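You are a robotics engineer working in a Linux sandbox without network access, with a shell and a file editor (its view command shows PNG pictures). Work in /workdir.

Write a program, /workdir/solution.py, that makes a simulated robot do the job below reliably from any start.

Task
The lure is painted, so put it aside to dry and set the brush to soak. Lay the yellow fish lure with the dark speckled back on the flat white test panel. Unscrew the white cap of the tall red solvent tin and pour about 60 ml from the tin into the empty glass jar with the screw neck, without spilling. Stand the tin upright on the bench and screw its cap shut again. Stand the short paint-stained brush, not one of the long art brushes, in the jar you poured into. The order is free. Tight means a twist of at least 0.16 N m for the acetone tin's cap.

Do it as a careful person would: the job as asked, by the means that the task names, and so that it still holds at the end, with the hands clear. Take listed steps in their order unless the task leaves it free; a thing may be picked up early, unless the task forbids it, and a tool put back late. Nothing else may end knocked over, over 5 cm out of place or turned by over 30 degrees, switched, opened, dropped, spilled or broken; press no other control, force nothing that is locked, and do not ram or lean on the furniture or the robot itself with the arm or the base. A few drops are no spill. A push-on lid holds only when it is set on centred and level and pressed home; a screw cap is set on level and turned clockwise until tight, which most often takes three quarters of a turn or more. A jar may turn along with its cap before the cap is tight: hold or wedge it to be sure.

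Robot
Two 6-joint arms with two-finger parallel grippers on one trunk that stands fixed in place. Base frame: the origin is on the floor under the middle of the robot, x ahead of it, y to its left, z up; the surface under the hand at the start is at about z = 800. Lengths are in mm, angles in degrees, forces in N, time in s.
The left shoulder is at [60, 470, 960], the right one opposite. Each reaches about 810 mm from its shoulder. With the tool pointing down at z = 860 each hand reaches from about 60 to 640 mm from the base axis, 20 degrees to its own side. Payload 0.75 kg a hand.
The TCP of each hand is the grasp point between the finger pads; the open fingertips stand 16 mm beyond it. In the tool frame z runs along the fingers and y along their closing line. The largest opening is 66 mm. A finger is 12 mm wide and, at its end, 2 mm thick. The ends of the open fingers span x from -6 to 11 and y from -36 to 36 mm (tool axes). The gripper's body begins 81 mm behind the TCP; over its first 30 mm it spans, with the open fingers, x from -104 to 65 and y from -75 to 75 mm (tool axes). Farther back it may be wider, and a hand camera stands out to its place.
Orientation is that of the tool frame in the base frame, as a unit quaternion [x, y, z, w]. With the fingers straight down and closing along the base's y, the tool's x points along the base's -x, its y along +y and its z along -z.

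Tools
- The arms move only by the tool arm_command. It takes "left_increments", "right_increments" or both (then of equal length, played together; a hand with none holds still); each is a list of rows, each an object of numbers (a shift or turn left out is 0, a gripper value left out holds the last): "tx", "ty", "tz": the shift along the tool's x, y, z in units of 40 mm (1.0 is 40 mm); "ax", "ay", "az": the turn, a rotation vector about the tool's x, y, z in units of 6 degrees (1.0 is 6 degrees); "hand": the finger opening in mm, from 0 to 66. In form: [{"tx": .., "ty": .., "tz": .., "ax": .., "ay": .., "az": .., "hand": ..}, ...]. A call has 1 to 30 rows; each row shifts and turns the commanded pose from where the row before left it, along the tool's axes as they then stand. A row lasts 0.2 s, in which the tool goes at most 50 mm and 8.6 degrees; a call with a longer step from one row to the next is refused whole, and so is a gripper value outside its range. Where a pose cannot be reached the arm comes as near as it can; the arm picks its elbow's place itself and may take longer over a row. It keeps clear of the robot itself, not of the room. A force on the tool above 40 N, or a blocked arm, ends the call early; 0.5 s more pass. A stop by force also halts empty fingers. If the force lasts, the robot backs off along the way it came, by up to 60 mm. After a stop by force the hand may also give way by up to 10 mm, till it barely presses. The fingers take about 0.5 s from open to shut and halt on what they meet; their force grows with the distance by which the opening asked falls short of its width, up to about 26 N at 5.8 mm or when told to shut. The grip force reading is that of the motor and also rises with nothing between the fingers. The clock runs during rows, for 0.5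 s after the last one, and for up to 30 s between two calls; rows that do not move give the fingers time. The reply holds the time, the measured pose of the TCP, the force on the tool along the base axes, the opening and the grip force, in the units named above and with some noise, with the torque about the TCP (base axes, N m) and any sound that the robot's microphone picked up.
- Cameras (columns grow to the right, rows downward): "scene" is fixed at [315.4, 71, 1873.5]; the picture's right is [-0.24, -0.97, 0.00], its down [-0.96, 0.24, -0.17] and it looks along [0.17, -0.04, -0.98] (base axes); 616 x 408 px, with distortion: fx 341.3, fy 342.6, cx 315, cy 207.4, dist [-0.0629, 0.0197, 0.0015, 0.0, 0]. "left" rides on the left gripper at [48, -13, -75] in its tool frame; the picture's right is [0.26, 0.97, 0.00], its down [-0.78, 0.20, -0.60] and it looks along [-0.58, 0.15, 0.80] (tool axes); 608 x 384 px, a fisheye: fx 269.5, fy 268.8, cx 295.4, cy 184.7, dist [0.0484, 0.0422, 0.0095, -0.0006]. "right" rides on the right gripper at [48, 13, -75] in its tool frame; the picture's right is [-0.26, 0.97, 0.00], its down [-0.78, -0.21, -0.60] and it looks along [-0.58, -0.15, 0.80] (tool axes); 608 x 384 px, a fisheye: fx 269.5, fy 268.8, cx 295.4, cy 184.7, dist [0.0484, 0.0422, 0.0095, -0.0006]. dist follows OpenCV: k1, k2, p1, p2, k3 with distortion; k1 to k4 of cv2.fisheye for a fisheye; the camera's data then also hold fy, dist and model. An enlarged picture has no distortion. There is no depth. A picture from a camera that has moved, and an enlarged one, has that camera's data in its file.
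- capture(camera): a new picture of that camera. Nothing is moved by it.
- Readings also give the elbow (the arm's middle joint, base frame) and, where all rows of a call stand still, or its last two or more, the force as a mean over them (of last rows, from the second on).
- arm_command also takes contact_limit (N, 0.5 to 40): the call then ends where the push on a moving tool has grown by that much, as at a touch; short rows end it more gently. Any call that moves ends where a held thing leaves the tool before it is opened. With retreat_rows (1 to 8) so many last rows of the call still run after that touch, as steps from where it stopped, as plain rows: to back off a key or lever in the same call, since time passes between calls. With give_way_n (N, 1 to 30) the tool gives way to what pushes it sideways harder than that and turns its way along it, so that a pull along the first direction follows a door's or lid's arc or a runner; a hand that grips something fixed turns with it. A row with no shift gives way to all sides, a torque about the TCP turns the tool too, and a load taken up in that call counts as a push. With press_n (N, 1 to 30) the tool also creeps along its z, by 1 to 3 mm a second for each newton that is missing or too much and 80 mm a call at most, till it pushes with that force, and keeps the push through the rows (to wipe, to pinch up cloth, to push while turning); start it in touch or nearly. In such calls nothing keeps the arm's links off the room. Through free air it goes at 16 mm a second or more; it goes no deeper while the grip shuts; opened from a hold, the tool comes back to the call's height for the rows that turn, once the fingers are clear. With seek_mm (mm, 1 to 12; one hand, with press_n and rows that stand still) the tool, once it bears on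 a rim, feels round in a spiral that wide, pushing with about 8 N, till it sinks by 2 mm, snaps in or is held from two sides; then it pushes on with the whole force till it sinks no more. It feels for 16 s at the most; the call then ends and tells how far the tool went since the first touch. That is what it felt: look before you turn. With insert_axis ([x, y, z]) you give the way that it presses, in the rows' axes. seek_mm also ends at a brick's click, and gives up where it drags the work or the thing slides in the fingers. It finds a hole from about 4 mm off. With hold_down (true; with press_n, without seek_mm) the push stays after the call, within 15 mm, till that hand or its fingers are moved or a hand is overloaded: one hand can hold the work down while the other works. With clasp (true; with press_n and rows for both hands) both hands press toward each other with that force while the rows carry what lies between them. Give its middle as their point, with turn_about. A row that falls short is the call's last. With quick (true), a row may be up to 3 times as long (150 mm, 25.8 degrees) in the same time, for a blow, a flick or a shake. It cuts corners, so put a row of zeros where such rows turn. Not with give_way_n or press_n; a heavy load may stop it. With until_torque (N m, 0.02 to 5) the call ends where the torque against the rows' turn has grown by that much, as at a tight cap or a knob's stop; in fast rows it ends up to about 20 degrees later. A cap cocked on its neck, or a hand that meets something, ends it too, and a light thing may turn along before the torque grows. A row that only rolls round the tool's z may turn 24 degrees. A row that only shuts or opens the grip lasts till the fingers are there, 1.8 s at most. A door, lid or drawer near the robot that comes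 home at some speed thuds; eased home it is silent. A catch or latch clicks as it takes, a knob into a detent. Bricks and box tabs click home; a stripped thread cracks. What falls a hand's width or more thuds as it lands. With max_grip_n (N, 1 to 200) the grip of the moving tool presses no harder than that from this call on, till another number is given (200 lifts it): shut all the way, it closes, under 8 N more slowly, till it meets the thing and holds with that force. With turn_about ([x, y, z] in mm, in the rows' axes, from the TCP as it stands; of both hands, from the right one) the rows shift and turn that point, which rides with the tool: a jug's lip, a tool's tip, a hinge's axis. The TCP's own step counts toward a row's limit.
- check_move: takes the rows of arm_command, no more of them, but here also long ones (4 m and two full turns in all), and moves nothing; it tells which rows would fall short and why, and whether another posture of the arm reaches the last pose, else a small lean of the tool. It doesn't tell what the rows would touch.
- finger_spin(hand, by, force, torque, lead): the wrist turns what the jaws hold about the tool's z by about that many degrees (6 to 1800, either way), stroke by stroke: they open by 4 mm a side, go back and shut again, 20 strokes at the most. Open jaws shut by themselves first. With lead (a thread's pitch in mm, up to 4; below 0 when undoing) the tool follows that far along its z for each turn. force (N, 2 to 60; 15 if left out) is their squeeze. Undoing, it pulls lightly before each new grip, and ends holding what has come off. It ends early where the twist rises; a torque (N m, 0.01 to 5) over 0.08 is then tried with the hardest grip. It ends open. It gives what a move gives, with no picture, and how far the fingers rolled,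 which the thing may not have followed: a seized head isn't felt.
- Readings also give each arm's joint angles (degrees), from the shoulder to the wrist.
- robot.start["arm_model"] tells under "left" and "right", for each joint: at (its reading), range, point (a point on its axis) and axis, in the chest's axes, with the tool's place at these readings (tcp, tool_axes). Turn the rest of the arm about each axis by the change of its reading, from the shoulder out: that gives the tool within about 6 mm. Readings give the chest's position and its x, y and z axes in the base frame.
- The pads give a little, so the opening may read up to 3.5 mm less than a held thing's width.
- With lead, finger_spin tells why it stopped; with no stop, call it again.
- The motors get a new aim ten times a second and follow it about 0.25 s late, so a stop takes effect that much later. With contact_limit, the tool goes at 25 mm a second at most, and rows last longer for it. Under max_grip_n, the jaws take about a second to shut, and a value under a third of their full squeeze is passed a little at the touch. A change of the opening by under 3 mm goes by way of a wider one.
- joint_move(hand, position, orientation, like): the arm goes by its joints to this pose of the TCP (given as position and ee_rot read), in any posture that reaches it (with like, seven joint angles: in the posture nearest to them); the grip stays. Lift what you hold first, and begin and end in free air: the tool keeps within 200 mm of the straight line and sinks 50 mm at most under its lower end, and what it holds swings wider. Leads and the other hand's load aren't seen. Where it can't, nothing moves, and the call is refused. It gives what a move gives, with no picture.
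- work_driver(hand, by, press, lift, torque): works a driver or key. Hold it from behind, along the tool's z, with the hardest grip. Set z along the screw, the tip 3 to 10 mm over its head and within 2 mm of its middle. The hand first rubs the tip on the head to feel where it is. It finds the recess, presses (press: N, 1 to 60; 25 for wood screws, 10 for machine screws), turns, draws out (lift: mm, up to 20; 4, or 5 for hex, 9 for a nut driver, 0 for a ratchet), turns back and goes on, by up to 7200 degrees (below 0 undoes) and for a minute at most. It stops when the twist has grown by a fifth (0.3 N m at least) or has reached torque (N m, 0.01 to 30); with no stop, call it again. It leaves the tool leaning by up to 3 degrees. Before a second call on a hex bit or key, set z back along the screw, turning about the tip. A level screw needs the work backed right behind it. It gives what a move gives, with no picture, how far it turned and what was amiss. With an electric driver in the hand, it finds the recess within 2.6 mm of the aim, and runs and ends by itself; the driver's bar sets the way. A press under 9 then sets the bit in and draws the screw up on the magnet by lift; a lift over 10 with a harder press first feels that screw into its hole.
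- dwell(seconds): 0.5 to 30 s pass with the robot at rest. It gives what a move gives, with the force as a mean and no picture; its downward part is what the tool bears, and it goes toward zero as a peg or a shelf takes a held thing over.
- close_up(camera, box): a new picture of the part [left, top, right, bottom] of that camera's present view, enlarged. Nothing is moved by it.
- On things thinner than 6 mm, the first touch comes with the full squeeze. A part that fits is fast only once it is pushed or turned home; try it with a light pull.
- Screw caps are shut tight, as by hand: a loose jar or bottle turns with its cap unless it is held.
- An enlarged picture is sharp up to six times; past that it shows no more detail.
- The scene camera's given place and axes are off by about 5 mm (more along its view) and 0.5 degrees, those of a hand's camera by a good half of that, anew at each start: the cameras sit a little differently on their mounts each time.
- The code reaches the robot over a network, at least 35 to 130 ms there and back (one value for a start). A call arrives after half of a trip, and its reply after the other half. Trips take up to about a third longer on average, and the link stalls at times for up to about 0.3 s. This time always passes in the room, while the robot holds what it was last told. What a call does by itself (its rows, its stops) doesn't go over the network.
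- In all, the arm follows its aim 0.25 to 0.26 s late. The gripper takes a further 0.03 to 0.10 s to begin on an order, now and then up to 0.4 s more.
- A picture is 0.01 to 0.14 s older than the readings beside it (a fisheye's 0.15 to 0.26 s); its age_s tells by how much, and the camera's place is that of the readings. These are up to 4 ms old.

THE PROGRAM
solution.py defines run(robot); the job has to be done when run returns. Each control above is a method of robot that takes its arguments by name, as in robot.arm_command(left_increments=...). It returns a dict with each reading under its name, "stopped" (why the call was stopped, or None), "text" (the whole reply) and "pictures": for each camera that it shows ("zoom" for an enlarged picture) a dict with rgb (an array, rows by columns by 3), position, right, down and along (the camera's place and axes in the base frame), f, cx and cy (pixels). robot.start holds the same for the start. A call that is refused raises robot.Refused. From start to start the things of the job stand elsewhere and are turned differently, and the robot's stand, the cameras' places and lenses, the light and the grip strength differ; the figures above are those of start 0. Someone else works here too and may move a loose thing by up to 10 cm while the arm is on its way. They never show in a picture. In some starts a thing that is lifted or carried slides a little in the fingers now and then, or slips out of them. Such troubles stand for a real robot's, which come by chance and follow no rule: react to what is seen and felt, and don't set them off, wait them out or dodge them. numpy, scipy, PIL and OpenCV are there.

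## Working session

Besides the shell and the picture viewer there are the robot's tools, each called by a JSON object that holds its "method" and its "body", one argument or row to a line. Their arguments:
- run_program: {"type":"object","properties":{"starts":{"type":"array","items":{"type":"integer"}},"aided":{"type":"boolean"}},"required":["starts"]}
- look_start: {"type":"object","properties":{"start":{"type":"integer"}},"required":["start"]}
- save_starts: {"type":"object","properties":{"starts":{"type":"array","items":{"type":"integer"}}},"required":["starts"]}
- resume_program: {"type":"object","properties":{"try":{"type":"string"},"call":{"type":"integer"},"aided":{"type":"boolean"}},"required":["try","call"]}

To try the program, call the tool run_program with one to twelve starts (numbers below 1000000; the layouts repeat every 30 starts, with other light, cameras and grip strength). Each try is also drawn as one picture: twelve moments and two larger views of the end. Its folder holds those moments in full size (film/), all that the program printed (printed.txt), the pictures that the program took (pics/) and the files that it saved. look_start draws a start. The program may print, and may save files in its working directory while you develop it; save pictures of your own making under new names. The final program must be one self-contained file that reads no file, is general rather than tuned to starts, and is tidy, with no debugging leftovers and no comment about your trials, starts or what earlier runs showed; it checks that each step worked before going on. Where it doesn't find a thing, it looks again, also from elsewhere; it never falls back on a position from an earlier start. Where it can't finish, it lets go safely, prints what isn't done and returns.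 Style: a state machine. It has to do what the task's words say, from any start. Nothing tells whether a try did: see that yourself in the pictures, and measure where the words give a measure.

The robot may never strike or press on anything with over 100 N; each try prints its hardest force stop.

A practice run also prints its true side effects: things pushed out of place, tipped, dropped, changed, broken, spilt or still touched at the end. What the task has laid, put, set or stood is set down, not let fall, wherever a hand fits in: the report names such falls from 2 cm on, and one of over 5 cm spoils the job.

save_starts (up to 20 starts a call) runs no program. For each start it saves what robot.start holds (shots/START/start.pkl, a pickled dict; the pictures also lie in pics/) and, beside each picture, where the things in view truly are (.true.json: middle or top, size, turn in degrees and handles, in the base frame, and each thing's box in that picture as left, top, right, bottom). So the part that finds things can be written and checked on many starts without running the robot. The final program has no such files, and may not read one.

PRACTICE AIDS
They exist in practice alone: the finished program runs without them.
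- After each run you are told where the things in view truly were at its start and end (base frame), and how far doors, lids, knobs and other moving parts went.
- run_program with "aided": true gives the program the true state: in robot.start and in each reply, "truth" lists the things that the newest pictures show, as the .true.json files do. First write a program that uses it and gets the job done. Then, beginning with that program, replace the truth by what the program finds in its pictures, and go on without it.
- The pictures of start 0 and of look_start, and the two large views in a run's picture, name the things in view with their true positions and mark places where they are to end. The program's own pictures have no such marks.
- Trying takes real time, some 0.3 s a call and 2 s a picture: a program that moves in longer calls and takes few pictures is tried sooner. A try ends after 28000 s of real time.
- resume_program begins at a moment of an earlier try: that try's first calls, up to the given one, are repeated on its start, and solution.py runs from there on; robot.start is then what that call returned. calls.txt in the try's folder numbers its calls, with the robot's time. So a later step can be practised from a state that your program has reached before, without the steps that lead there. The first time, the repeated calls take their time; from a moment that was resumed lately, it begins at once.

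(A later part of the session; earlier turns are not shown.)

```bash
cd /workdir && sed -n 1,370p src/40_job.py
```

```text
# ---------------------------------------------------------------- the job

SEARCHED = (190, -540), (800, 580)      # the part of the bench that the hands can reach
SAFE = 290.0                            # from this x on, a thing is well away from the bench's edge
WOUND = 166.0                           # how far the wrist rolls either way
THREAD = 3.7                            # pitch of the cap's thread
PORTION = 60.0                          # ml to pour
CAP_TOP, LIP = np.array([[0.0, 0, 175], [0, -12, 172]])     # in the tin's frame

# Half the size and the height of what shows from above, and the least scores (see Match)
# at which a thing counts as found anywhere and as still in its place.
Kind = namedtuple("Kind", "half top whole part")
KINDS = {
    "lure": Kind(90, 10, 0.52, 0.8), "panel": Kind(65, 4, 0.55, 0.85), "brush": Kind(60, 3, 0.57, 0.5),
    "tin": Kind(45, 175, 0.55, 0.85), "jar": Kind(40, 100, 0.2, 0.86),
}


def square(centre, half, *heights):
    return np.array([[centre[0] + x, centre[1] + y, z] for x in (-half, half) for y in (-half, half) for z in heights])


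def backed(T, by):
    """The tool pose drawn back level, away from where the fingers point."""
    return shifted(T, -by * unit(at_height(T[:3, 2], 0)))


def pouring(jar, yaw, tilt):
    """The tin's pose, tipped to the right of the heading yaw, with its lip just over the jar's middle."""
    s, c = np.sin(np.radians(tilt)), np.cos(np.radians(tilt))
    height = 110 + 26 * c + 13 * s + max(0, 36 - 26 * s + 13 * c) * c / s
    axes = rot([0, 0, yaw]) @ rot([tilt, 0, 0])
    return pose(jar + 2 * heading(yaw - 90) + height * UP - axes @ LIP, axes)


class Bench:
    """What every step needs: the arms, the cameras and the places of the things."""

    def __init__(self, robot):
        self.link = Link(robot)
        chest = np.array(robot.start["chest position"])
        self.rig = Rig({side: Chain(robot.start["arm_model"][side], chest) for side in ("left", "right")})
        arms = {side: Arm(self.link, self.rig, side) for side in ("left", "right")}
        self.left, self.right = arms["left"], arms["right"]
        self.eyes, self.space = Eyes(self.link, self.rig, arms), Space(arms)
        self.things = self.space.things
        self.missed = {}        # where a thing was looked for in vain
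        self.overview = None    # the bench as it looked at first
        self.done = set()

    def park(self, arm):
        """Takes the arm out of the scene camera's view."""
        q = arm.solve(pose([230, -560 * arm.chain.sign, 1110], aim(0, 90)))
        q[5] = np.clip(arm.q[5], -WOUND, WOUND)
        if abs(arm.q - q).max() > 8:
            self.space.go(arm, q)

    def survey(self):
        """Enlarged pictures of the whole work area from the scene camera."""
        views = [self.eyes.look("scene")]
        for y in (-400, -130, 140, 410):
            views.append(self.eyes.zoom("scene", square([640, y], 140, BENCH)))
            views.append(self.eyes.zoom("scene", square([360, y], 145, BENCH, BENCH + 140 * (abs(y) < 200))))
        return [view for view in views if view]

    def from_above(self, name, reach=25):
        """An enlarged picture of the place where a thing should be."""
        kind = KINDS[name]
        view = self.eyes.zoom("scene", square(self.things[name][:3, 3], kind.half + reach, BENCH + kind.top))
        return Sight(view or self.eyes.look("scene"))

    def sights(self, name):
        """Ever wider looks for a thing: where it was, all over the bench, then with the hand cameras."""
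        if name in self.things:
            centre = self.things[name][:2, 3]
            for reach in (25, 120):
                yield self.from_above(name, reach), centre - reach, centre + reach
        yield Sight(*self.survey()), *SEARCHED
        for arm in (self.left, self.right):
            if arm.held != "tin":
                for x, y in ((380, 280), (330, 100)):
                    point = [x, -y * arm.chain.sign, 1050]
                    self.space.go(arm, arm.solve(pose(point, aim(arm.facing(point), 85))))
                    yield Sight(self.eyes.look(arm.side)), *SEARCHED

    def spot(self, name, sight, low, high):
        """Whether the thing shows between two corners; notes its pose."""
        matches = sight.search(name, low, high)
        found = bool(matches) and matches[0].whole > KINDS[name].whole
        if found:
            self.things[name] = matches[0].T
        return found

    def locate(self, name):
        if not any(self.spot(name, *look) for look in self.sights(name)):
            raise Trouble(f"the {name} is nowhere to be seen")
        return self.things[name]

    def shows(self, name, sight):
        """Whether at least a part of the thing shows in its place; refines its pose."""
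        look, turn = LOOKS[name]
        match = sight.fit(look, self.things[name], [12, 12, 0, 0, 0, 6 * bool(turn)], steps=13)
        if match.part > KINDS[name].part:
            self.things[name] = match.T
        return match.part > KINDS[name].part

    def miss(self, name):
        """A thing does not show in its place. If it proved to be unmoved the last time, it is just hidden."""
        before, self.missed[name] = self.missed.get(name), self.things[name]
        if before is None or gap(before, self.things[name])[0] > 10:
            raise Trouble(f"the {name} is not where it was")

    def confirm(self, name, sight):
        if not self.shows(name, sight):
            self.miss(name)
        return self.things[name]

    def cluttered(self, point):
        """The share of the surroundings of a point that did not look like the bare bench."""
        bare = self.overview.sample(grid(np.arange(330, 480, 10), np.arange(-400, 400, 20), BENCH))[0]
        offsets = np.linspace(-40, 40, 9)
        colours = self.overview.sample(grid(point[0] + offsets, point[1] + offsets, BENCH))[0] - np.median(bare, (0, 1))
        return np.mean((abs(colours @ BLUE) > 0.2) | (abs(colours @ RED) > 0.12) | (colours @ BRIGHT < -0.7))

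    def clasp(self, arm, name, T, least, most):
        """Shuts the hand on the thing at the pose T and checks the width."""
        opening = arm.width
        if arm.grip(0) or not least < arm.width < most:
            arm.grip(opening)
            raise Trouble(f"the {arm.side} hand has not got the {name}")
        arm.held, arm.hold, arm.firm = name, inverse(arm.T) @ T, 0.7 * least
        self.things.pop(name, None)

    def release(self, arm, opening):
        name, T = arm.held, arm.load
        if arm.holding():
            arm.ease()
        arm.grip(opening)
        arm.held = None
        if name in KINDS:
            self.things[name] = flat(T[:3, 3], bearing(T[:3, 0]))

    def put_down(self, arm):
        """Lowers a load that can't be brought to its place onto a free spot of the bench."""
        def spots():
            for point in grid(np.arange(300, 461, 40), np.arange(-320, 321, 40), BENCH).reshape(-1, 3):
                cost = 200 * self.cluttered(point) + norm(point - arm.load[:3, 3]) / 50
                for yaw in range(0, 360, 45):
                    T = flat(point, yaw, BENCH + 19 * (arm.held == "cap")) @ inverse(arm.hold)
                    yield cost + self.space.strain(arm, [shifted(T, 70 * UP), T], opening=60), T

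        T = cheapest(spots(), f"put down the {arm.held}")
        self.space.go(arm, arm.solve(shifted(T, 70 * UP)))
        arm.sink(shifted(T, 6 * UP))
        arm.touch(1.5, 13)

    def withdraw(self, arm):
        """Empties the hand and parks the arm."""
        if arm.holding():
            self.put_down(arm)
        if arm.held:
            self.release(arm, arm.width + 20)
        self.park(arm)

    def take_stock(self, views):
        self.overview = Sight(*(self.eyes.place("scene", view) for view in views))
        for name in KINDS:
            self.spot(name, self.overview, *SEARCHED)
        for index, match in enumerate(self.overview.search("cup", *SEARCHED, count=6)):
            if match.whole > 0.3:
                self.things[f"cup {index}"] = match.T

    def calibrate(self):
        """Maps the bench, and learns the arms' errors from how the hand cameras see it."""
        for arm in (self.left, self.right):
            self.park(arm)
        views = self.survey()
        self.rig.map = BenchMap(views)
        self.take_stock(views)
        for arm in (self.left, self.right):
            matched = 0
            for y, z, yaw, pitch, roll in [(250, 1050, 0, 85, 0), (100, 1070, -35, 50, -100), (100, 1070, 35, 50, 100),
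                                           (100, 1070, 0, 60, 160), (50, 1090, 0, 25, 90)]:
                point = [400, -y * arm.chain.sign, z]
                self.space.go(arm, arm.solve(pose(point, aim(arm.facing(point) + yaw, pitch, roll))))
                matched += self.eyes.look(arm.side).marks > 0
            self.park(arm)
            if matched < 3:
                raise Trouble(f"the {arm.side} camera's pictures do not match the bench")
        self.take_stock(views)
        return "find_lure"


class LureSteps(Bench):
    """The left hand lays the lure on the panel."""

    def lure_places(self, hold):
        """Tool poses that lay the lure's centre of mass on the panel's middle, with their costs."""
        panel = self.things["panel"]
        for turn in range(0, 360, 12):
            T = panel @ twist([0, 0, 4, 0, 0, turn]) @ pose([8, 0, 0]) @ inverse(hold)
            cost = self.space.strain(self.left, [shifted(T, 70 * UP), T], ignore=("lure", "panel"),
                                     opening=60, load=("lure", hold))
            yield cost + 8 * np.sin(np.radians(turn)) ** 2, T

    def lure_grips(self, lure):
        """Tool poses in the lure's frame that take it round its body, with their costs."""
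        for pitch in (90, 78, 66, 54, 44):
            for yaw, roll in ((0, 0), (180, 0), (0, 180), (180, 180))[:2 if pitch == 90 else 4]:
                axes = aim(yaw, pitch, roll)
                grip = pose([-13, 2, 9] - 10 * axes[:, 2], axes)
                T = lure @ grip
                cost = self.space.strain(self.left, [shifted(T, 100 * UP), T], ignore=("lure", "panel"), opening=64)
                if cost < np.inf:
                    placing = min(option[0] for option in self.lure_places(inverse(grip)))
                    yield cost + placing + (90 - pitch) / 4, grip

    def find_lure(self):
        """Finds the lure and the panel, and sees whether the one lies on the other."""
        self.withdraw(self.left)
        lure = self.locate("lure")
        if "panel" not in self.things or not self.shows("panel", self.from_above("panel")):
            self.locate("panel")
        if norm(apply(inverse(self.things["panel"]) @ lure, [-8, 0, 0])) > 20:
            return "pick_lure"
        self.done.add("lure")
        return "take_tin"

    def pick_lure(self):
        arm, lure = self.left, self.things["lure"]
        grip = cheapest(self.lure_grips(lure), "pick up the lure")
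        arm.grip(64)
        self.space.go(arm, arm.solve(shifted(lure @ grip, 100 * UP)))
        lure = self.confirm("lure", Sight(self.eyes.look("left")))
        arm.sink(shifted(lure @ grip, 22 * UP))
        self.confirm("lure", Sight(self.eyes.look("left", learn=False)))
        arm.move(lure @ grip, speed=40)
        self.clasp(arm, "lure", lure, 30, 46)
        arm.move(shifted(arm.T, 70 * UP), speed=70)
        return "lay_lure"

    def lay_lure(self):
        arm = self.left
        arm.check_hold()
        T = cheapest(self.lure_places(arm.hold), "lay down the lure")
        self.space.go(arm, arm.solve(shifted(T, 70 * UP)))
        arm.check_hold()
        arm.sink(shifted(T, 12 * UP))
        arm.move(shifted(T, -1.5 * UP), speed=30)
        if arm.T[2, 3] < T[2, 3] + 5:
            self.release(arm, 58)
        else:
            print("Something is in the way of the lure's ends.")
            for x in (-95, 95):
                self.things[f"cup {len(self.things) + 10}"] = arm.load @ pose([x, 0, 0])
        arm.move(shifted(T, 70 * UP), speed=70)
        return "lay_lure" if arm.held else "find_lure"


class TinSteps(Bench):
    """The right hand takes, stands and leaves the tin."""

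    stands = ()     # a spot where the tin has stood safely

    def cap_is_off(self):
        tin = self.right.load if self.right.held else self.things["tin"]
        return self.left.holding() and norm(apply(inverse(tin), self.left.load[:3, 3]) - CAP_TOP) > 25

    def cap_strain(self, foot):
        axes = aim(self.left.facing(foot), 90)
        return self.space.strain(self.left, [pose(foot + z * UP, axes) for z in (235, 174)], ignore=("tin",))

    def tin_grip(self, foot, turn=0, pitch=8, height=85):
        """A tool pose that holds the tin standing at foot, with the cost of reaching in from the side."""
        T = pose(foot + height * UP, aim(self.right.facing(foot) + turn, pitch)) @ pose([0, 0, 6])
        cost = self.space.strain(self.right, [backed(T, 90), backed(T, 45), T], ignore=("tin",), opening=66,
                                 load=(None, None))
        return cost + turn ** 2 / 100, T

    def work_spots(self):
        """Tool poses that stand the held tin where both hands can work on it, with their costs."""
        arm = self.right
        spots = [(foot, 200 * self.cluttered(foot))
                 for foot in grid(np.arange(300, 441, 20), np.arange(0, 241, 20), BENCH).reshape(-1, 3)]
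        for foot, cost in spots + [(foot, max(0, SAFE - foot[0])) for foot in self.stands]:
            cost += self.cap_strain(foot) + norm(foot - arm.load[:3, 3]) / 50
            if cost < np.inf:
                T = flat(foot, arm.facing(foot)) @ inverse(arm.hold)
                yield cost + self.space.strain(arm, [T], opening=66) + self.tin_grip(foot)[0], T

    def ground_tin(self):
        """Carries the tin to a work spot and presses it lightly onto the bench."""
        arm = self.right
        T = cheapest(self.work_spots(), "stand the tin")
        self.space.carry(arm, shifted(T, 18 * UP), T[2, 3] + 22)
        arm.check_hold()
        arm.nudge(shifted(T, 8 * UP))
        arm.touch(3, 22)
        self.stands = [(T @ arm.hold)[:3, 3]]

    def let_go_of_tin(self):
        arm = self.right
        if arm.holding() and arm.load[2, 3] > BENCH + 6:
            self.ground_tin()
        if arm.held:
            self.release(arm, 66)
        if "tin" in self.things and norm((self.things["tin"] - arm.T)[:2, 3]) < 70 and arm.T[2, 3] < BENCH + 180:
            arm.move(backed(arm.T, 85), speed=60)
        self.park(arm)

    def tin_ahead(self, tin):
        """The standing tin's pose as the right camera sees it."""
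        view = self.eyes.look("right")
        look = tin_side_look(apply(inverse(tin), view.eye))
        look = look[view.holds(view.project(apply(tin, look[:, 2])))]
        match = Sight(view).fit(look, tin, [12, 15, 0, 0, 0, 0], steps=13) if len(look) > 20 else Match(tin, 0, 0)
        if match.whole > 0.35:
            return match.T
        self.miss("tin")
        return tin

    def take_tin(self):
        """Takes the tin from the side; where things are in the way, it first moves it with a steep grip."""
        arm = self.right
        opened = self.left.holding() and self.cap_is_off()
        if self.left.held and not opened:
            self.release(self.left, 50)
        self.park(self.left)
        self.let_go_of_tin()
        foot = (self.things["tin"] if opened else self.locate("tin"))[:3, 3]
        options = []
        for turn in range(-60, 61, 10):
            cost, T = self.tin_grip(foot, turn, 45, 122)
            options += [self.tin_grip(foot, turn), (cost + 45, T)]
        T = cheapest(options, "take hold of the tin")
        tin, steep = flat(foot, bearing(T[:3, 2])), T[2, 2] < -0.5
        grip = inverse(tin) @ T
        arm.grip(66)
        self.space.go(arm, arm.solve(backed(T, 90)))
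        tin = self.tin_ahead(tin)
        arm.move(backed(tin @ grip, 56), speed=70, rest=1)
        tin = self.tin_ahead(tin)
        arm.settle(backed(tin @ grip, 54), 2.5)
        arm.move(tin @ grip, speed=50)
        arm.settle(tin @ grip, 1.5)
        self.clasp(arm, "tin", tin, 43, 55)
        arm.hold[1, 3] = 0.0
        self.stands = [foot]
        if steep or foot[0] < SAFE or self.cap_strain(foot) > 6:
            self.ground_tin()
        else:
            arm.touch(3, 7)
        return "take_tin" if steep else "uncap"

    def leave_tin(self):
        """Takes both hands off the tin, and sees whether it stands with its cap on."""
        if self.left.held and not self.cap_is_off():
            self.release(self.left, 50)
        self.park(self.left)
        self.let_go_of_tin()
        self.withdraw(self.left)
        self.locate("tin")
        self.done.add("tin")
        return "pick_brush"


class CapSteps(TinSteps):
    """The left hand works the cap, while the right hand holds the tin on the bench."""

    screwed = 540.0     # how far the cap is turned down from the start of the thread
```

```bash
cd /workdir && sed -n 371,720p src/40_job.py
```

```text
    seat = 0.0          # the tool's height when the cap in its grip is at the start of the thread

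    def over_cap(self, top, wrist):
        """The left tool's pose straight over a point, with its wrist rolled that far."""
        q = self.left.solve(pose(top, aim(self.left.facing(top), 90)))
        if q is None:
            raise Trouble("the left hand can't reach the cap")
        return self.left.forward(np.r_[q[:5], wrist])

    def cap_top(self, near, within):
        """Where the left camera sees the middle of the cap's top."""
        sight = Sight(self.eyes.look("left"))
        match = sight.fit(edge(*circle(15.1, 0, 60)), pose(near), [within, within, 7, 0, 0, 0], FINE, 13)
        if match.part < 0.5:
            raise Trouble("the cap is not where it should be")
        return match.T[:3, 3]

    def grip_cap(self, wrist, lean):
        """Takes a fresh, centred grip on the cap, with the wrist rolled that far; gives its height."""
        arm = self.left
        self.right.check_hold()
        top = apply(self.right.load, CAP_TOP + 2 * UP)
        self.release(arm, 50)
        if norm(arm.T[:3, 3] - top) < 20:
            top = at_height(arm.T[:3, 3], min(arm.T[2, 3] + 2, top[2] + 5))
            arm.move(pose(top + 6 * UP, arm.T), speed=40)
            arm.roll(arm.chain.sign * (wrist - arm.q[5]), 22)
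            arm.follow([], rest=1)
        else:
            self.space.go(arm, arm.solve(self.over_cap(top + 45 * UP, wrist)))
            top = self.cap_top(top, 14)
            arm.move(self.over_cap(top + 7 * UP, wrist), speed=50, rest=1)
        top = self.cap_top(top, 7)
        arm.settle(self.over_cap(top - UP, wrist), 2, 5)
        self.clasp(arm, "cap", flat(top, bearing(arm.T[:3, 0]), top[2]), 26, 33)
        arm.ease(lean)
        return top[2] - BENCH

    def uncap(self):
        """Undoes the cap stroke by stroke, till it follows a light pull."""
        arm = self.left
        for stroke in range(6):
            if self.cap_is_off():
                return "seat_cap" if "pour" in self.done else "pour"
            self.grip_cap(-WOUND, 0.7)
            self.seat = arm.T[2, 3] + THREAD * self.screwed / 360
            stopped = arm.roll(-2 * WOUND, 8.4, THREAD)
            self.screwed = max(0.0, self.screwed - arm.q[5] - WOUND)
            if not stopped and not self.screwed:
                arm.move(shifted(arm.T, 14 * UP), speed=25)
                if apply(inverse(self.right.load), arm.load[:3, 3])[2] > CAP_TOP[2] + 12:
                    arm.move(shifted(arm.T, 40 * UP), speed=50)
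        raise Trouble("the cap does not come off")

    def seat_cap(self):
        """Sets the held cap onto the neck, down to the start of the thread."""
        arm, tin = self.left, self.right.load
        arm.check_hold()
        self.right.check_hold()
        self.space.go(arm, arm.solve(self.over_cap(apply(tin, [0, 0, 222]), WOUND) @ pose([-24, 0, 0])))
        sight = Sight(self.eyes.look("left"))
        cap = sight.fit(np.vstack([edge(*circle(15.1, 0, 48)), edge(*circle(15.5, -19, 16, -60, 100))]),
                        arm.load, [5, 2, 6, 0, 10, 0], FINE, trust=0.12)
        neck = sight.fit(np.vstack([edge(*circle(11.5, 172, 36), -2 * BRIGHT), edge(*circle(26, 146, 36))]),
                         pose(tin[:3, 3]), [14, 14, 6, 0, 0, 0], FINE, 17, trust=0.03)
        if min(cap.part, neck.part) < 0.6:
            raise Trouble("the cap and the neck do not show")
        mouth = apply(inverse(arm.T) @ cap.T, [0, 0, -19])
        T = self.over_cap(apply(neck.T, [0, 0, 172]), WOUND) @ pose(-mouth)
        T[2, 3] = self.seat + 16
        arm.sink(T, 40)
        arm.settle(T, 2, 1)
        for radius in (3.5, 5, 6.5, 8, 9, 0):
            arm.touch(1.5, arm.T[2, 3] - self.seat + 6, lag=2.2)
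            if arm.T[2, 3] < self.seat + 3.5:
                arm.ease(-1.3)
                return "tighten"
            if radius:
                arm.stir(T[:3, 3], radius)
                arm.ease(-1)
        arm.move(shifted(arm.T, 30 * UP), speed=40)
        raise Trouble("the cap has not found the neck")

    def tighten(self):
        """Turns the cap till it resists, and a fresh grip meets that twist again at once."""
        if self.cap_is_off():
            return "seat_cap"
        arm, met, height = self.left, False, np.inf
        for stroke in range(7):
            if stroke or not arm.holding():
                height = self.grip_cap(arm.q[5] if met and arm.q[5] > -100 else WOUND, -1)
            before = arm.q[5]
            stopped = arm.roll(40 if met else before + WOUND, 2 if met else 6, THREAD, until_torque=0.27)
            self.screwed += before - arm.q[5]
            again, met = met and before - arm.q[5] < 25, "torque" in (stopped or "")
            if again and met:
                if self.screwed < 240 or height > CAP_TOP[2] + 4.5:
                    print("The cap has jammed before it was down.")
                    return "uncap"
                self.done.add("cap")
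                return "leave_tin"
        raise Trouble("the cap does not come tight")


class PourSteps(TinSteps):
    """The right hand pours, while the left camera watches the level in the jar."""

    poured = 0.0
    way_back = ()   # tool poses that right the tin beside the jar

    def pour_ways(self, jar):
        """Headings of the pouring hand, each with its poses from upright to fully tipped, and their costs."""
        arm = self.right
        for turn in range(-60, 61, 6):
            yaw = arm.facing(jar) + turn
            tins = [flat(jar + 100 * heading(yaw + 90), yaw, BENCH + 30), shifted(pouring(jar, yaw, 60), 15 * UP),
                    pouring(jar, yaw, 70), pouring(jar, yaw, 100)]
            poses = [T @ inverse(arm.hold) for T in tins]
            poses.insert(1, between(poses[0], poses[1], 0.5))
            yield self.space.strain(arm, poses, ignore=("jar",)) + turn ** 2 / 150, (yaw, poses)

    def lookouts(self, jar, sweep):
        """Poses of the left hand whose camera sees the jar's floor from low down, with their costs."""
        arm = self.left
        bodies = [np.vstack(self.space.body(self.right, self.right.solve(T))) for T in sweep]
        for distance in (240, 300, 360, 420):
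            for side in range(54, 150, 8):
                axes = aim(side + 180, 24)
                eye = jar + distance * heading(side) + max(92, 0.27 * distance) * UP
                T = pose(eye - axes @ [48, -13, -75], axes)
                cost = self.space.strain(arm, [T])
                if cost < np.inf and apart(np.vstack(self.space.body(arm, arm.solve(T))), np.vstack(bodies)) > 25:
                    rays = np.linspace(jar + 30 * heading(side + np.array([-90, 0, 90])) + [[0], [25], [0]] * UP, eye, 16).reshape(-1, 3)
                    rays = np.pad(rays, ((0, 0), (0, 1)))
                    free = min(self.space.clearance(rays, ("jar", "brush", "panel")), apart(rays, np.vstack(bodies[2:])))
                    yield cost + 4 * max(0, 8 - free) + abs(distance - 300) / 30, T

    def check_aim(self, jar, yaw):
        """Sees from above that the jar still stands there, and how the tipped tin lies in the hand."""
        arm = self.right
        view = self.eyes.zoom("scene", square(jar + 55 * heading(yaw + 90), 110, BENCH + 120))
        sight = Sight(view or self.eyes.look("scene"))
        if norm(self.confirm("jar", sight)[:3, 3] - jar) > 5:
            raise Trouble("the jar has moved")
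        look = tin_side_look(apply(inverse(arm.load), sight.eye))
        match = sight.fit(look, arm.load, [18, 0, 30, 0, 14, 0], (2.5, 1.5, 0.8), 15, pivot=85 * UP)
        if match.whole > 0.35 and norm(apply(match.T, LIP) - apply(arm.load, LIP)) > 2.5:
            arm.hold = inverse(arm.T) @ match.T

    def tip(self, jar, yaw):
        """Tips the tin in small steps, and back again, till the settled level shows the portion."""
        arm = self.right

        def glance():
            view = self.eyes.zoom("left", square(jar, 42, BENCH - 16, BENCH + 64)) or self.eyes.look("left")
            return Sight(view), placed(arm.load, BALLS["tin"])

        def level(tilt, spin, rest):
            arm.move(pouring(jar, yaw, tilt) @ inverse(arm.hold), spin=spin, rest=rest)
            arm.check_hold()
            return max(gauge.read(*glance()), settled)

        self.eyes.look("left")
        gauge, tilt, gain, settled = Gauge(jar, *glance()), 60.0, 0.0, self.poured
        while settled < PORTION - 4:
            if tilt > 98:
                raise Trouble("the level in the jar does not rise")
            if self.poured < 5 or (gain < 1 and tilt < 80):
                self.check_aim(jar, yaw)
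                tilt += np.clip((84 - tilt) / 3, 1.5, 8)
            else:
                tilt += np.clip((PORTION - self.poured - gain) / 13, 0.3, 1.5)
            before, self.poured = self.poured, level(tilt, 5, 3)
            gain = max(0.0, self.poured - before)
            if self.poured + gain / 2 > PORTION:
                self.poured = settled = level(tilt - 4, 15, 7)
                gain = 0.0

    def pour(self):
        arm = self.right
        self.park(self.left)
        jar = self.locate("jar")[:3, 3]
        yaw, sweep = cheapest(self.pour_ways(jar), "pour into the jar")
        lookout = cheapest(self.lookouts(jar, sweep), "watch the jar")
        self.space.carry(arm, sweep[0], sweep[0][2, 3])
        self.space.go(self.left, self.left.solve(lookout))
        arm.check_hold()
        if norm(self.confirm("jar", self.from_above("jar"))[:3, 3] - jar) > 3:
            raise Trouble("the jar has moved")
        self.way_back = [sweep[3], sweep[2], sweep[0]]
        arm.move(sweep[2], spin=20, rest=1)
        self.tip(jar, yaw)
        self.done.add("pour")
        return "stand_tin"

    def stand_tin(self):
        """Stands the tin on the bench, and lets it right itself there before holding it again."""
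        arm = self.right
        arm.check_hold()
        if angle(arm.load[:3, 2], UP) > 20:
            arm.move(self.way_back[0], spin=12)
            arm.move(*self.way_back[1:], spin=25)
        self.park(self.left)
        self.ground_tin()
        self.release(arm, 58)
        self.clasp(arm, "tin", self.things["tin"], 43, 55)
        arm.touch(3, 7)
        return "seat_cap" if "pour" in self.done else "pour"


class BrushSteps(Bench):
    """The right hand stands the brush in the jar, bristles down."""

    bare_jar = None     # the jar from above, without the brush

    def brush_places(self, hold):
        """Pairs of tool poses, with the bristles over the jar and on its floor, and their costs."""
        arm, jar = self.right, self.things["jar"][:3, 3]
        crook = angle(hold[:3, 0], [0, 0, 1])
        pitch = max(90 - crook, min(20, 106 - crook))
        for turn in range(-75, 76, 15):
            axes = aim(arm.facing(jar) + turn, pitch, 0 if hold[0, 0] > 0 else 180)
            middle, tip = apply(hold, [[0, 0, 3], [58.5, 0, 3]]) @ axes.T
            poses = pose(jar + 123 * UP - tip, axes), pose(jar + 8 * UP - at_height(middle, tip[2]), axes)
            cost = self.space.strain(arm, poses, ignore=("jar", "brush"), opening=20, load=("brush", hold))
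            yield cost + max(0, 30 - pitch) + turn ** 2 / 500, poses

    def brush_grips(self, brush):
        """Tool poses in the brush's frame that pinch the end of its handle, with their costs."""
        for pitch in (48, 56, 64, 72, 80, 90, 100):
            for roll in (0, 180):
                axes = aim(0, pitch, roll)
                grip = pose([-42, 0, 3] - 13.5 * axes[:, 2] - 2 * axes[:, 0], axes)
                T = brush @ grip
                cost = self.space.strain(self.right, [shifted(T, 70 * UP), T], ignore=("brush",), opening=22)
                if cost < np.inf:
                    yield cost + min(option[0] for option in self.brush_places(inverse(grip))), grip

    def find_jar(self):
        self.park(self.right)
        self.locate("jar")
        self.bare_jar = self.from_above("jar")
        return "soak_brush"

    def pick_brush(self):
        arm = self.right
        self.withdraw(arm)
        self.find_jar()
        brush = self.locate("brush")
        self.park(self.left)
        grip = cheapest(self.brush_grips(brush), "pick up the brush")
        arm.grip(22)
        self.space.go(arm, arm.solve(shifted(brush @ grip, 70 * UP)))
        brush = self.confirm("brush", Sight(self.eyes.look("right")))
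        inward = 2.5 * brush[0, 1] * brush[:3, 1] * ((brush @ grip)[0, 3] < SAFE - 30)
        arm.sink(shifted(brush @ grip, inward + 4 * UP))
        arm.touch(0.9, 13)
        arm.ease(0.7)
        self.clasp(arm, "brush", shifted(brush, inward), 0.8, 9)
        lift = [shifted(arm.T, [share * max(0, SAFE - brush[0, 3]), 0, z]) for share, z in ((0, 14), (1, 25), (1, 70))]
        clear = self.space.strain(arm, lift[1:]) < np.inf
        arm.move(*(lift if clear else [shifted(arm.T, 70 * UP)]), speed=60)
        return "soak_brush"

    def soak_brush(self):
        arm = self.right
        if not arm.holding():
            return "pick_brush"
        above, inside = cheapest(self.brush_places(arm.hold), "bring the brush to the jar")
        self.space.go(arm, arm.solve(above))
        jar = self.things["jar"][:3, 3]
        if norm(self.confirm("jar", self.from_above("jar"))[:3, 3] - jar) > 5:
            raise Trouble("the jar has moved")
        arm.settle(above, 3)
        arm.check_hold()
        arm.move(inside, speed=50)
        return "leave_brush"

    def leave_brush(self):
        """Lets go of the brush, and looks from above for its dark handle in the jar."""
        arm, jar = self.right, self.things["jar"][:3, 3]
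        arm.grip(18)
        arm.held = None
        arm.move(shifted(backed(arm.T, 25), 20 * UP), shifted(backed(arm.T, 30), 80 * UP), speed=50)
        self.park(arm)
        cells = grid(jar[0] + np.arange(-40, 40, 0.5), jar[1] + np.arange(-40, 40, 0.5), BENCH + 70)
        old, new = (sight.sample(cells)[0] @ np.float32(BRIGHT) for sight in (self.bare_jar, self.from_above("jar")))
        if np.sum(new - np.median(new) < cv2.erode(old, disc(3)) - np.median(old) - 0.2) < 100:
            raise Trouble("the brush does not show in the jar")
        self.done.add("brush")
        return "let_go"


class Job(LureSteps, CapSteps, PourSteps, BrushSteps):
    """The state machine. Each state is a method that gives the next state."""

    # state: how often it may be entered, the state after trouble in it, the state when it is given up
    STATES = {
        "calibrate": (3, "calibrate", "let_go"),
        "find_lure": (6, "find_lure", "take_tin"),
        "pick_lure": (5, "find_lure", "take_tin"),
        "lay_lure": (5, "find_lure", "take_tin"),
        "take_tin": (7, "take_tin", "leave_tin"),
        "uncap": (5, "take_tin", "tighten"),
        "pour": (4, "stand_tin", "seat_cap"),
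        "stand_tin": (6, "take_tin", "leave_tin"),
        "seat_cap": (7, "seat_cap", "leave_tin"),
        "tighten": (4, "uncap", "leave_tin"),
        "leave_tin": (2, "leave_tin", "pick_brush"),
        "pick_brush": (7, "pick_brush", "let_go"),
        "soak_brush": (10, "find_jar", "let_go"),
        "find_jar": (5, "find_jar", "let_go"),
        "leave_brush": (4, "pick_brush", "let_go"),
        "let_go": (2, "let_go", "end"),
    }
    GOALS = {
        "lure": "laying the lure on the panel", "pour": "pouring the solvent", "cap": "screwing the cap shut",
        "tin": "standing the tin on the bench", "brush": "standing the brush in the jar",
    }

    def let_go(self):
        for arm in (self.left, self.right):
            self.withdraw(arm)
        return "end"

    def step(self, state):
        return getattr(self, state)()

    def work(self, state="calibrate"):
        visits = Counter()
        while state != "end":
            most, after_trouble, instead = self.STATES[state]
            visits[state] += 1
            try:
                state = self.step(state) if visits[state] <= most else instead
            except (Trouble, ArithmeticError, LookupError, ValueError, cv2.error) as trouble:
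                print(f"{state}: {trouble}")
                state = after_trouble
        print(f"The jar holds about {self.poured:.0f} ml.")
        for goal, words in self.GOALS.items():
            if goal not in self.done:
                print(f"Not done: {words}.")


def run(robot):
    Job(robot).work()
```

```bash
cd /workdir && cat src/15_vision.py src/16_gauge.py; cat dev/use.py dev/build.py dev/ed.py; ls dev
```

```text
# ---------------------------------------------------------------- finding things
#
# A thing's look is a list of probes. Each probe is a pair of points in the thing's frame whose
# log colours should differ in a given way. The points of a pair move apart with a tolerance.

BRIGHT, RED, BLUE = np.array([[0.3, 0.4, 0.3], [1, -1, 0], [-0.5, -0.5, 1]])
WARM, ANY = np.array([[1.5, -0.5, 0], [0, 0, 0]])
COARSE, FINE = (2.5, 1.5, 1.0, 0.8), (1.5, 1.0, 0.6, 0.4)   # tolerances for the rounds of a fit


def probes(inside, inward, outside, outward, colour):
    return np.stack(np.broadcast_arrays(inside, inward, outside, outward, colour), -2).astype(float)


def edge(points, normals, colour=ANY):
    return probes(points, -normals, points, normals, colour)


def stripe(points, normals, half, colour):
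    return np.vstack([probes(points, 0, points + s * half * normals, s * normals, colour) for s in (1, -1)])


def patch(inside, outside, colour):
    return probes(inside, 0, outside, 0, colour)


def circle(radius, z, count, first=0.0, span=360.0):
    normals = heading(first + (np.arange(count) + 0.5) * span / count)
    return radius * normals + z * UP, normals


def curve(xs, ys, z, side):
    """Points of a flat curve, with normals to its left (side 1) or right (side -1)."""
    points = np.stack(np.broadcast_arrays(xs, ys, float(z)), -1)
    return points, side * np.cross(UP, unit(np.gradient(points, axis=0)))


def lure_look():
    xs = [-80, -70, -55, -35, -15, 0, 20, 40, 60, 78]
    belly = curve(xs, [-4.5, -10.5, -16.5, -18.5, -19, -18.5, -16.5, -12.5, -9, -5], 10, -1)
    flank = curve(xs, [2.5, 7, 9.5, 12, 12.5, 12, 10, 6, 4, 2.5], 16, 1)
    back = curve(xs, [3, 10.5, 15, 19.5, 22.5, 21.5, 17, 11.5, 8, 5], 10, 1)
    ends = np.array([[-83, -2, 10], [83, 0, 10]]), np.array([[-1.0, 0, 0], [1, 0, 0]])
    return np.vstack([edge(*belly, 3 * WARM), edge(*flank, 5 * RED)[1:-1], edge(*back, 4 * WARM)[:1],
                      edge(*ends, 4 * WARM), edge(*ends, 4 * WARM),
                      patch(belly[0] - 6 * belly[1], back[0] + 6 * back[1], -4 * BLUE)[1::2]])


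def panel_look():
    xs, ys = np.linspace(-44, 44, 6), np.linspace(-32, 32, 6)
    sides = curve(xs, 38, 4, 1), curve(xs, -38, 4, -1), curve(-50.5, ys, 4, 1), curve(50.5, ys, 4, -1)
    return np.vstack([edge(*side, 4 * BRIGHT) for side in sides])


def brush_look():
    handle = curve([-54, -46, -38, -30, -20, -10, 18, 26, 46, 54], 0, 3, 1)
    ends = np.array([[-58.5, 0, 3], [58.5, 0, 3]]), np.array([[-1.0, 0, 0], [1, 0, 0]])
    stain = curve([2, 4, 6, 8], 0, 3, 1)[0]
    bristles = np.array([[x, y, 3] for x in (50, 54) for y in (-3, 3)])
    return np.vstack([stripe(*handle, np.array([[2.5]] * 8 + [[4.5]] * 2), -2.5 * WARM),
                      edge(*ends, -2.5 * WARM), edge(*ends, -2.5 * WARM),
                      patch(stain, stain - [12, 0, 0], 3 * RED), patch(stain, stain + [16, 0, 0], 3 * RED),
                      patch(bristles, bristles * [-1, 1.5, 1], -2.5 * BRIGHT)])


def tin_look():
    return np.vstack([edge(*circle(15.4, 175, 24), 4 * BRIGHT),
                      patch(circle(8, 175, 12)[0], circle(42, 175, 12)[0], 2 * BRIGHT)])


def flanks(radius, heights, distance, colour=ANY):
    """The outline of an upright cylinder, seen from that distance along its x axis."""
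    sides = heading(np.degrees(np.arccos(radius / distance)) * np.array([1, -1]))
    return np.vstack([edge(radius * sides + z * UP, sides, colour) for z in heights])


def tin_side_look(eye):
    """The tin's outline and red label as seen from the point eye of its frame."""
    distance, arc = norm(eye[:2]), circle(26, 0, 10, -60, 120)[0]
    look = np.vstack([flanks(26, range(20, 125, 10), distance, 3 * RED), flanks(26, range(20, 145, 10), distance),
                      edge(arc + 125 * UP, UP, 3 * RED), edge(arc + 15 * UP, -UP, 3 * RED),
                      patch(arc + 121 * UP, arc + 136 * UP, 3 * RED)])
    look[:, :4] = look[:, :4] @ rot([0, 0, bearing(eye)]).T
    return look


LOOKS = {
    "lure": (lure_look(), 360), "panel": (panel_look(), 180), "brush": (brush_look(), 360),
    "tin": (tin_look(), 0), "jar": (stripe(*circle(29.4, 100, 32), 0.8, -4 * BRIGHT), 0),
    "cup": (stripe(*circle(20.7, 42, 32), 1.2, 12 * BLUE), 0),
}


# A pose, with the mean score of the worse half of the probes (high if the whole thing shows)
# and that of the better half (high if part of it shows).
Match = namedtuple("Match", "T whole part")


class Sight:
    """Log colours of one or more pictures from one place; later pictures cover earlier ones."""

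    def __init__(self, *views):
        self.layers = [(view, np.log(blur(view.rgb.astype(np.float32), 0.7) + 8)) for view in views]
        self.eye = views[0].eye

    def sample(self, points):
        colours, seen = np.zeros(points.shape, np.float32), np.zeros(points.shape[:2], bool)
        for view, image in self.layers[::-1]:
            few = points.reshape(-1, 3)[::1 + points.size // 3001]
            if view.holds(view.project(few)).any():
                more, inside = view.sample(points, image)
                colours[inside & ~seen] = more[inside & ~seen]
                seen |= inside
            if seen.all():
                break
        return colours, seen

    def scores(self, look, poses, tolerance):
        """How well each probe fits at each pose, from -1 to 1; 0 where it is out of view."""
        local = np.vstack([look[:, 0] + tolerance * look[:, 1], look[:, 2] + tolerance * look[:, 3]])
        colours, seen = self.sample(local @ poses[:, :3, :3].transpose(0, 2, 1) + poses[:, None, :3, 3])
        n = len(look)
        step = colours[:, :n] - colours[:, n:]
        contrast = np.where(look[:, 4].any(-1), (step * look[:, 4]).sum(-1), 2.5 * norm(step))
        return np.tanh(contrast) * (seen[:, :n] & seen[:, n:])

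    def fit(self, look, T, spans, tolerances=COARSE, steps=7, trust=0.0, pivot=(0, 0, 0)):
        """The best match within spans (shifts, and turns about pivot, in the thing's frame) of the pose T.

        A match at the end of a span has to beat one at T by the score trust.
        """
        spans, six, whole, part = np.array(spans, float), np.zeros(6), 0.0, 0.0
        weights = trust / (spans + 1e-6) ** 2
        for tolerance in tolerances:
            axes = [np.linspace(-span, span, steps) if span else [0.0] for span in spans]
            sixes = six + np.stack(np.meshgrid(*axes), -1).reshape(-1, 6)
            poses = np.tile(np.eye(4), (len(sixes), 1, 1))
            poses[:, :3, :3] = Rotation.from_rotvec(np.radians(sixes[:, 3:])).as_matrix()
            poses[:, :3, 3] = sixes[:, :3] + pivot - poses[:, :3, :3] @ pivot
            scores = self.scores(look, T @ poses, tolerance)
            best = (scores.mean(1) - sixes ** 2 @ weights).argmax()
            worse, better = np.array_split(np.sort(scores[best]), 2)
            six, whole, part = sixes[best], max(whole, worse.mean()), max(part, better.mean())
            spans, steps = spans * 2.7 / (steps - 1), 7
        return Match(T @ poses[best], whole, part)

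    def scan(self, look, turn, low, high, count):
        """The likeliest poses of a thing that lies on the bench between the corners low and high."""
        cell, tolerance = (2.0, 4.0) if turn else (1.5, 2.5)
        pairs = np.stack([look[:, 0] + tolerance * look[:, 1], look[:, 2] + tolerance * look[:, 3]], 1)
        pad = int(norm(pairs[..., :2]).max() / cell) + 2
        xs, ys = (low[k] + cell * np.arange(-pad, (high[k] - low[k]) // cell + pad + 1) for k in (0, 1))
        shape, planes = (len(xs) - 2 * pad, len(ys) - 2 * pad), {}
        for z in set(pairs[:, 0, 2]):
            colours, seen = self.sample(grid(xs, ys, BENCH + z))
            colours = np.where(seen[..., None], colours, blur(colours, 6, seen))
            for colour in set(map(tuple, look[pairs[:, 0, 2] == z, 4])):
                planes[z, colour] = blur(colours @ np.float32(colour), 0.6 if turn else 0.4)
        best, best_yaw = np.full(shape, -np.inf), np.zeros(shape)
        for yaw in np.arange(0, max(turn, 1), 7.5):
            total = np.zeros(shape, np.float32)
            offsets = np.round((pairs @ rot([0, 0, yaw]).T)[..., :2] / cell).astype(int) + pad
            for ((i, j), (k, m)), z, colour in zip(offsets, pairs[:, 0, 2], look[:, 4]):
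                plane = planes[z, tuple(colour)]
                step = plane[i:i + shape[0], j:j + shape[1]] - plane[k:k + shape[0], m:m + shape[1]]
                total += np.clip(step, -1, 1, out=step)
            best_yaw[total > best] = yaw
            best = np.maximum(best, total)
        peaks = np.argwhere(best == cv2.dilate(best, np.ones((15, 15))))
        peaks = peaks[np.argsort(-best[peaks[:, 0], peaks[:, 1]])[:count]]
        return [pose([xs[i + pad], ys[j + pad], BENCH], rot([0, 0, best_yaw[i, j]])) for i, j in peaks]

    def search(self, name, low, high, count=5):
        """Matches of the named thing, the best first."""
        look, turn = LOOKS[name]
        found = []
        for T in self.scan(look, turn, low, high, count):
            ways = [T, T @ twist([0, 0, 0, 0, 0, 180])] if turn == 360 else [T]
            spans = [6, 4, 0, 0, 0, 6] if turn else [2, 2, 0, 0, 0, 0]
            found.append(max((self.fit(look, way, spans) for way in ways), key=lambda match: match.whole))
        return sorted(found, key=lambda match: -match.whole)
class Gauge:
    """Reads the depth of the clear liquid from the side, against a picture of the empty jar."""

    FLOOR, BORE, MENISCUS, CELL = 3.5, 33.5, 0.5, 0.25
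    ML_PER_MM = np.pi * BORE ** 2 / 1000

    def __init__(self, foot, sight, balls):
        toward = sight.eye - foot
        look = np.vstack([flanks(36, range(8, 44, 3), norm(toward[:2])),
                          edge(circle(self.BORE, self.FLOOR, 24, 120, 120)[0], UP, 6 * BLUE),
                          edge(circle(self.BORE, self.FLOOR, 16, -50, 100)[0], UP),
                          edge(circle(34, 0, 24, -50, 100)[0], UP)])
        T, _, part = sight.fit(look, flat(foot, bearing(toward)), [0, 9, 5, 0, 0, 0], (0.8, 0.6, 0.5), 29)
        if part < 0.6:
            raise Trouble("the jar does not show from the side")
        self.eye = apply(inverse(T), sight.eye)
        y, z = np.meshgrid(np.arange(-42, 42, self.CELL), np.arange(60, -16, -self.CELL))
        self.plane = apply(T, np.stack([0 * y, y, z], -1))
        self.before, self.seen = self.picture(sight, balls)

    def picture(self, sight, balls):
        """The upright picture of the jar, and which parts of it are not behind one of the balls."""
        colours, seen = sight.sample(self.plane)
        rays = unit(self.plane - sight.eye)
        for ball in balls:
            seen &= norm(np.cross(rays, ball[:3] - sight.eye)) > ball[3] + 8
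        return colours, seen

    def along(self, image, first, heights):
        """The image's mean along an arc of the jar's wall, for each height."""
        d = circle(self.BORE, 0, 40, first, 130)[0] + heights[:, None, None] * UP - self.eye
        points = self.eye - d * (self.eye[0] / d[..., :1])
        pixels = np.stack([points[..., 1] + 42, 60 - points[..., 2]], -1) / self.CELL
        return cv2.remap(image, pixels.astype(np.float32), None, cv2.INTER_LINEAR).mean(1)

    def read(self, sight, balls):
        """The ml in the jar; 0 if no surface shows. The surface is greyer than what it hides."""
        now, seen = self.picture(sight, balls)
        both = shrink(seen & self.seen, 6)
        new, old = (np.tanh((blur(image, 1.2) - blur(image, 5)) @ np.float32(BRIGHT) / 0.08) * both
                    for image in (now, self.before))
        x, y = cv2.minMaxLoc(cv2.matchTemplate(new, old[6:-6, 6:-6], cv2.TM_CCORR_NORMED))[3]
        now = np.roll(now, (6 - y, 6 - x), (0, 1))
        greyer = np.tanh(blur((now - self.before) @ np.float32(BLUE) * both, 2) / 0.2).clip(0)
        fall = blur(np.roll(greyer, -7, 0) - np.roll(greyer, 7, 0), 3) * shrink(both, 10)
        self.before[~self.seen], self.seen = now[~self.seen], self.seen | seen
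        depths = np.arange(0, 36, 0.1)
        heights = self.FLOOR + depths + self.MENISCUS
        scores = 2 * self.along(fall, 115, heights) - self.along(fall, -65, heights)
        return self.ML_PER_MM * depths[scores.argmax()] if scores.max() > 0.6 else 0.0
"""writes solution.py as a harness call: python3 dev/use.py [play arguments]"""
import sys,os
os.system('python3 /workdir/dev/build.py')
open('/workdir/solution.py','w').write("import sys; sys.path.insert(0,'/workdir/dev')\nfrom harness import play\ndef run(robot): play(robot%s)\n"%''.join(','+a for a in sys.argv[1:]))
import glob,sys
src='\n\n'.join(open(f).read() for f in sorted(glob.glob('/workdir/src/*.py')))
open('/workdir/dev/sol.py','w').write(src)
if 'final' in sys.argv: open('/workdir/solution.py','w').write(src)
class Ed:
    def __init__(s,f): s.f='/workdir/'+f; s.s=open(s.f).read()
    def __enter__(s): return s
    def __exit__(s,t,*a):
        if t is None: open(s.f,'w').write(s.s)
    def rep(s,a,b):
        assert s.s.count(a)==1,(s.s.count(a),a); s.s=s.s.replace(a,b)
    def span(s,a,b,new):
        i=s.s.index(a); j=s.s.index(b,i) if b else len(s.s); s.s=s.s[:i]+new+s.s[j:]
__pycache__
base.py
build.py
common.py
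data.py
ed.py
exp.py
fit1.py
fric.py
fric2.py
fric3.py
fric4.py
fric5.py
fv.py
gshape.py
harness.py
lev0.py
lev1.py
lev2.py
lev3.py
ln.sh
mont.py
plan0.py
reg0.py
reg1.py
reg_004_start10.pkl
reg_004_start2.pkl
reg_004_start3.pkl
sm.py
sol.py
st.sh
t1.py
t10.py
t11.py
t12.py
t13.py
t14.py
t15.py
t16.py
t17.py
t18.py
t19.py
t2.py
t20.py
t3.py
t4.py
t5.py
t6.py
t7.py
t8.py
t9.py
use.py
x1.py
x2.py
x3.py
x4.py
```

```bash
cd /workdir && cp -r src old/src_032 && cat dev/t19.py && python3 dev/t19.py 032 026 | cut -c1-260; cat dev/harness.py
```

```text
import sys,glob,re,numpy as np
from scipy.optimize import least_squares
S=[]
for p in sys.argv[1:]:
  for d in sorted(glob.glob('/workdir/runs/%s_start*'%p)):
    g=[(float(a),float(b)) for a,b in re.findall(r'GAUGE \[([-\d.]+), [-\d.]+\] tilt ([\d.]+)',open(d+'/out.txt').read())]
    k=[i for i in range(1,len(g)) if g[i][1]<g[i-1][1]-2][0]
    S.append((d[14:],g[:k],g[k][0]))
def pred(x,g):
    w,G,c,o=x; est=0; t0=0
    for r,t in g:
        est=r if est<5 else (1-w)*(est+G*(t-t0)+c)+w*r
        t0=t
    return est+o
print('raw',np.std([g[-1][0]-v for d,g,v in S]),np.mean([g[-1][0]-v for d,g,v in S]))
r=least_squares(lambda x:[pred(x,g)-v for d,g,v in S],[.4,8,2,0]); print(r.x,r.fun.std(),r.fun.round())
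for x in ([.3,9,2,0],[.4,9,2,0],[.3,8,3,0],[.35,8,2.5,0]):
    e=np.array([pred(x,g)-v for d,g,v in S]); print(x,e.mean().round(1),e.std().round(1))
t=np.array([g[-1][1] for d,g,v in S]); v=np.array([v for d,g,v in S]); p=np.polyfit(t-90,v,1); print(p,np.std(v-np.polyval(p,t-90)))
raw 2.53596012389785 1.3124999999999993
[ 0.37378905  8.67870164  5.5883887  -3.76017968] 2.1000775146761526 [ 0. -0.  2.  0.  3. -5. -1. -0. -1. -4.  2. -2. -0.  0. -0. -2.  0.  5.
 -2.  1.  2.  1.  0. -0.]
[0.3, 9, 2, 0] -1.2 2.2
[0.4, 9, 2, 0] -0.8 2.2
[0.3, 8, 3, 0] -0.7 2.1
[0.35, 8, 2.5, 0] -1.3 2.1
[ 3.19487909 58.56927454] 4.044316209059574
"""Runs dev/sol.py with logging: out.txt (trace), log.pkl (calls), sNNN_state.pkl (job snapshots), views.pkl"""
import sys; sys.path.insert(0,'/workdir/dev')
import sol, pickle, time, traceback, inspect
from sol import *
np.set_printoptions(precision=1,suppress=True,linewidth=220)
NAMES={'lure':'yellow zander lure','panel':'white test panel','tin':'acetone tin','cap':"acetone tin's cap",'jar':'waste paint jar','brush':'stained paint brush'}
MID={'lure':10,'panel':2,'tin':86,'cap':-9.5,'jar':50,'brush':3}
G=dict(job=None,n=0,truth={},live=False)
def say(*a):
    if G['live']:
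        with open('out.txt','a') as f: print(*a,file=f)
def caller(k=2): return '/'.join(f.function for f in inspect.stack(0)[k:k+5][::-1] if f.function not in('call','play','follow','rows','step','work','run','wrap','go_','<genexpr>'))
class Log:
    def __init__(s,robot): s.r=robot; s.start=robot.start; s.Refused=robot.Refused; s.f=open('log.pkl','wb'); say('0',s.see(robot.start))
    def see(s,r):
        out=''
        for t in r.get('truth',[]):
            for k,v in NAMES.items():
                if t['name']==v:
                    new=[*t['centre'],t['yaw'],t['tilt']]
                    if new!=G['truth'].get(k):
                        out+=' %s%s'%(k,[int(x) for x in new])
                        for A in (G['job'].left,G['job'].right) if G['job'] else ():
                            if A.held==k: out+='e%s'%(np.array(t['centre'])-apply(A.T@A.hold,[0,0,MID[k]])).round().astype(int).tolist()
                    G['truth'][k]=new
        return out.replace(', ',',')
    def __getattr__(s,n):
        def call(**k):
            try: r=getattr(s.r,n)(**k)
            except s.Refused as e: say('REFUSED',n,caller(),e); raise
            G['n']+=1; J=G['job']
            pickle.dump((n,k,{a:b for a,b in r.items() if a!='pictures'},G['n']),s.f); s.f.flush()
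            if 't' in r:
                J.link.readings=r; A=J.left if 'left_increments' in k or k.get('hand')=='left' else J.right
                say('  %d %.0f %s %s p%s e%.1f q%s w%.1f F%.0f/%.0f M%.2f/%.2f%s %s'%(G['n'],r['t'],caller(),A.side[0],A.T[:3,3],gap(A.T,A.forward(A.goal))[0],A.q.round().astype(int),A.width,norm(A.reading('contact_force')),A.reading('contact_force')[2],J.left.reading('moment')[2],J.right.reading('moment')[2],s.see(r),' '.join(str(b).replace('; the commanded pose is now the measured one','').replace('stopped in ','') for a,b in r.items() if 'sound' in a or 'heard' in a or (a=='stopped' and b))))
            else:
                m=s.see(r)
                if m: say('  %d'%G['n'],n,m)
            return r
        return call
def hook(cls,name,after):
    f=getattr(cls,name)
    def wrap(self,*a,**k):
        r=f(self,*a,**k); after(self,r,*a,**k); return r
    setattr(cls,name,wrap)
def keep(self,v,camera,*a,**k):
    if v is None or not G['live']: return
    J=G['job']; who=caller(3)
    if hasattr(v,'marks') and camera!='scene': say('  %d look'%G['n'],who,camera,'marks',v.marks)
    with open('views.pkl','ab') as f: pickle.dump(dict(n=G['n'],who=who,camera=camera,view=v,truth=dict(G['truth']),things=dict(J.things),t=J.link.readings['t'],arms={A.side:dict(T=A.T,hold=A.hold.copy(),held=A.held,q=A.q,w=A.width) for A in (J.left,J.right)}),f)
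def fitted(self,m,look,T,*a,**k):
    who=caller(3)
    if G['live'] and 'search' not in who:
        say('    fit',who,'%.2f %.2f'%m[1:],m.T[:3,3],'d',untwist(inverse(T)@m.T))
        with open('fits.pkl','ab') as f: pickle.dump(dict(n=G['n'],who=who,look=look,T=T,m=m,view=self.layers[-1][0]),f)
def searched(self,ms,name,*a,**k):
    if ms: say('    search',name,['%.2f'%m.whole for m in ms[:4]],ms[0].T[:2,3],'%.0f'%bearing(ms[0].T[:3,0]),'err',ms[0].T[:2,3]-G['truth'][name][:2] if name in G['truth'] else '')
def gauged(self,r,*a,**k):
    if G['live']: R=G['job'].right; say('    GAUGE',[round(float(r),1),0],'tilt %.1f'%angle((R.T@R.hold)[:3,2],UP))
hook(Eyes,'look',keep); hook(Eyes,'zoom',keep); hook(Sight,'fit',fitted); hook(Sight,'search',searched); hook(Gauge,'read',gauged)
_step=Job.step
class Stop(BaseException): pass
def step(self,state):
    rb=self.link.robot; self.link.robot=None
    if G.get('snap',True) and state!='calibrate':
        big=self.overview,self.rig.map
        if G.get('big') is not self.overview: pickle.dump(big,open('big.pkl','wb')); G['big']=self.overview
        self.overview=self.rig.map=None; pickle.dump((self,G['truth']),open('s%03d_%s.pkl'%(G['n'],state),'wb')); self.overview,self.rig.map=big
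    self.link.robot=rb
    say('STATE',state,'call',G['n'],'t',self.link.readings['t'],'cpu %.0f'%time.process_time())
    if state==G.get('until'): raise Stop
    try: return _step(self,state)
    except Trouble as e: say('TROUBLE',state,e); raise
    except Exception: say('CRASH',traceback.format_exc()); raise
Job.step=step
def play(robot,snapshot=None,until=None,state=None,fn=None,n=None):
    G['live']=True; G['until']=until; log=Log(robot)
    try:
        if snapshot:
            d,f=snapshot.split('/'); job,G['truth']=pickle.load(open('/workdir/runs/%s.pkl'%snapshot,'rb')); job.overview,job.rig.map=pickle.load(open('/workdir/runs/%s/big.pkl'%d,'rb'))
            job.link.robot=log; G['n']=int(f[1:4]); G['job']=job
            if 't' in robot.start: job.link.readings=robot.start
            if n: G['n']=n; job.left.resync(); job.right.resync()
            if fn: fn(job)
            else: job.work(state or f[5:])
        else:
            G['job']=Job(log); G['job'].work()
        say('END',G['job'].done,'call',G['n'])
    except Stop: pass
    except Exception: say('CRASH',traceback.format_exc()); print('CRASH')
```

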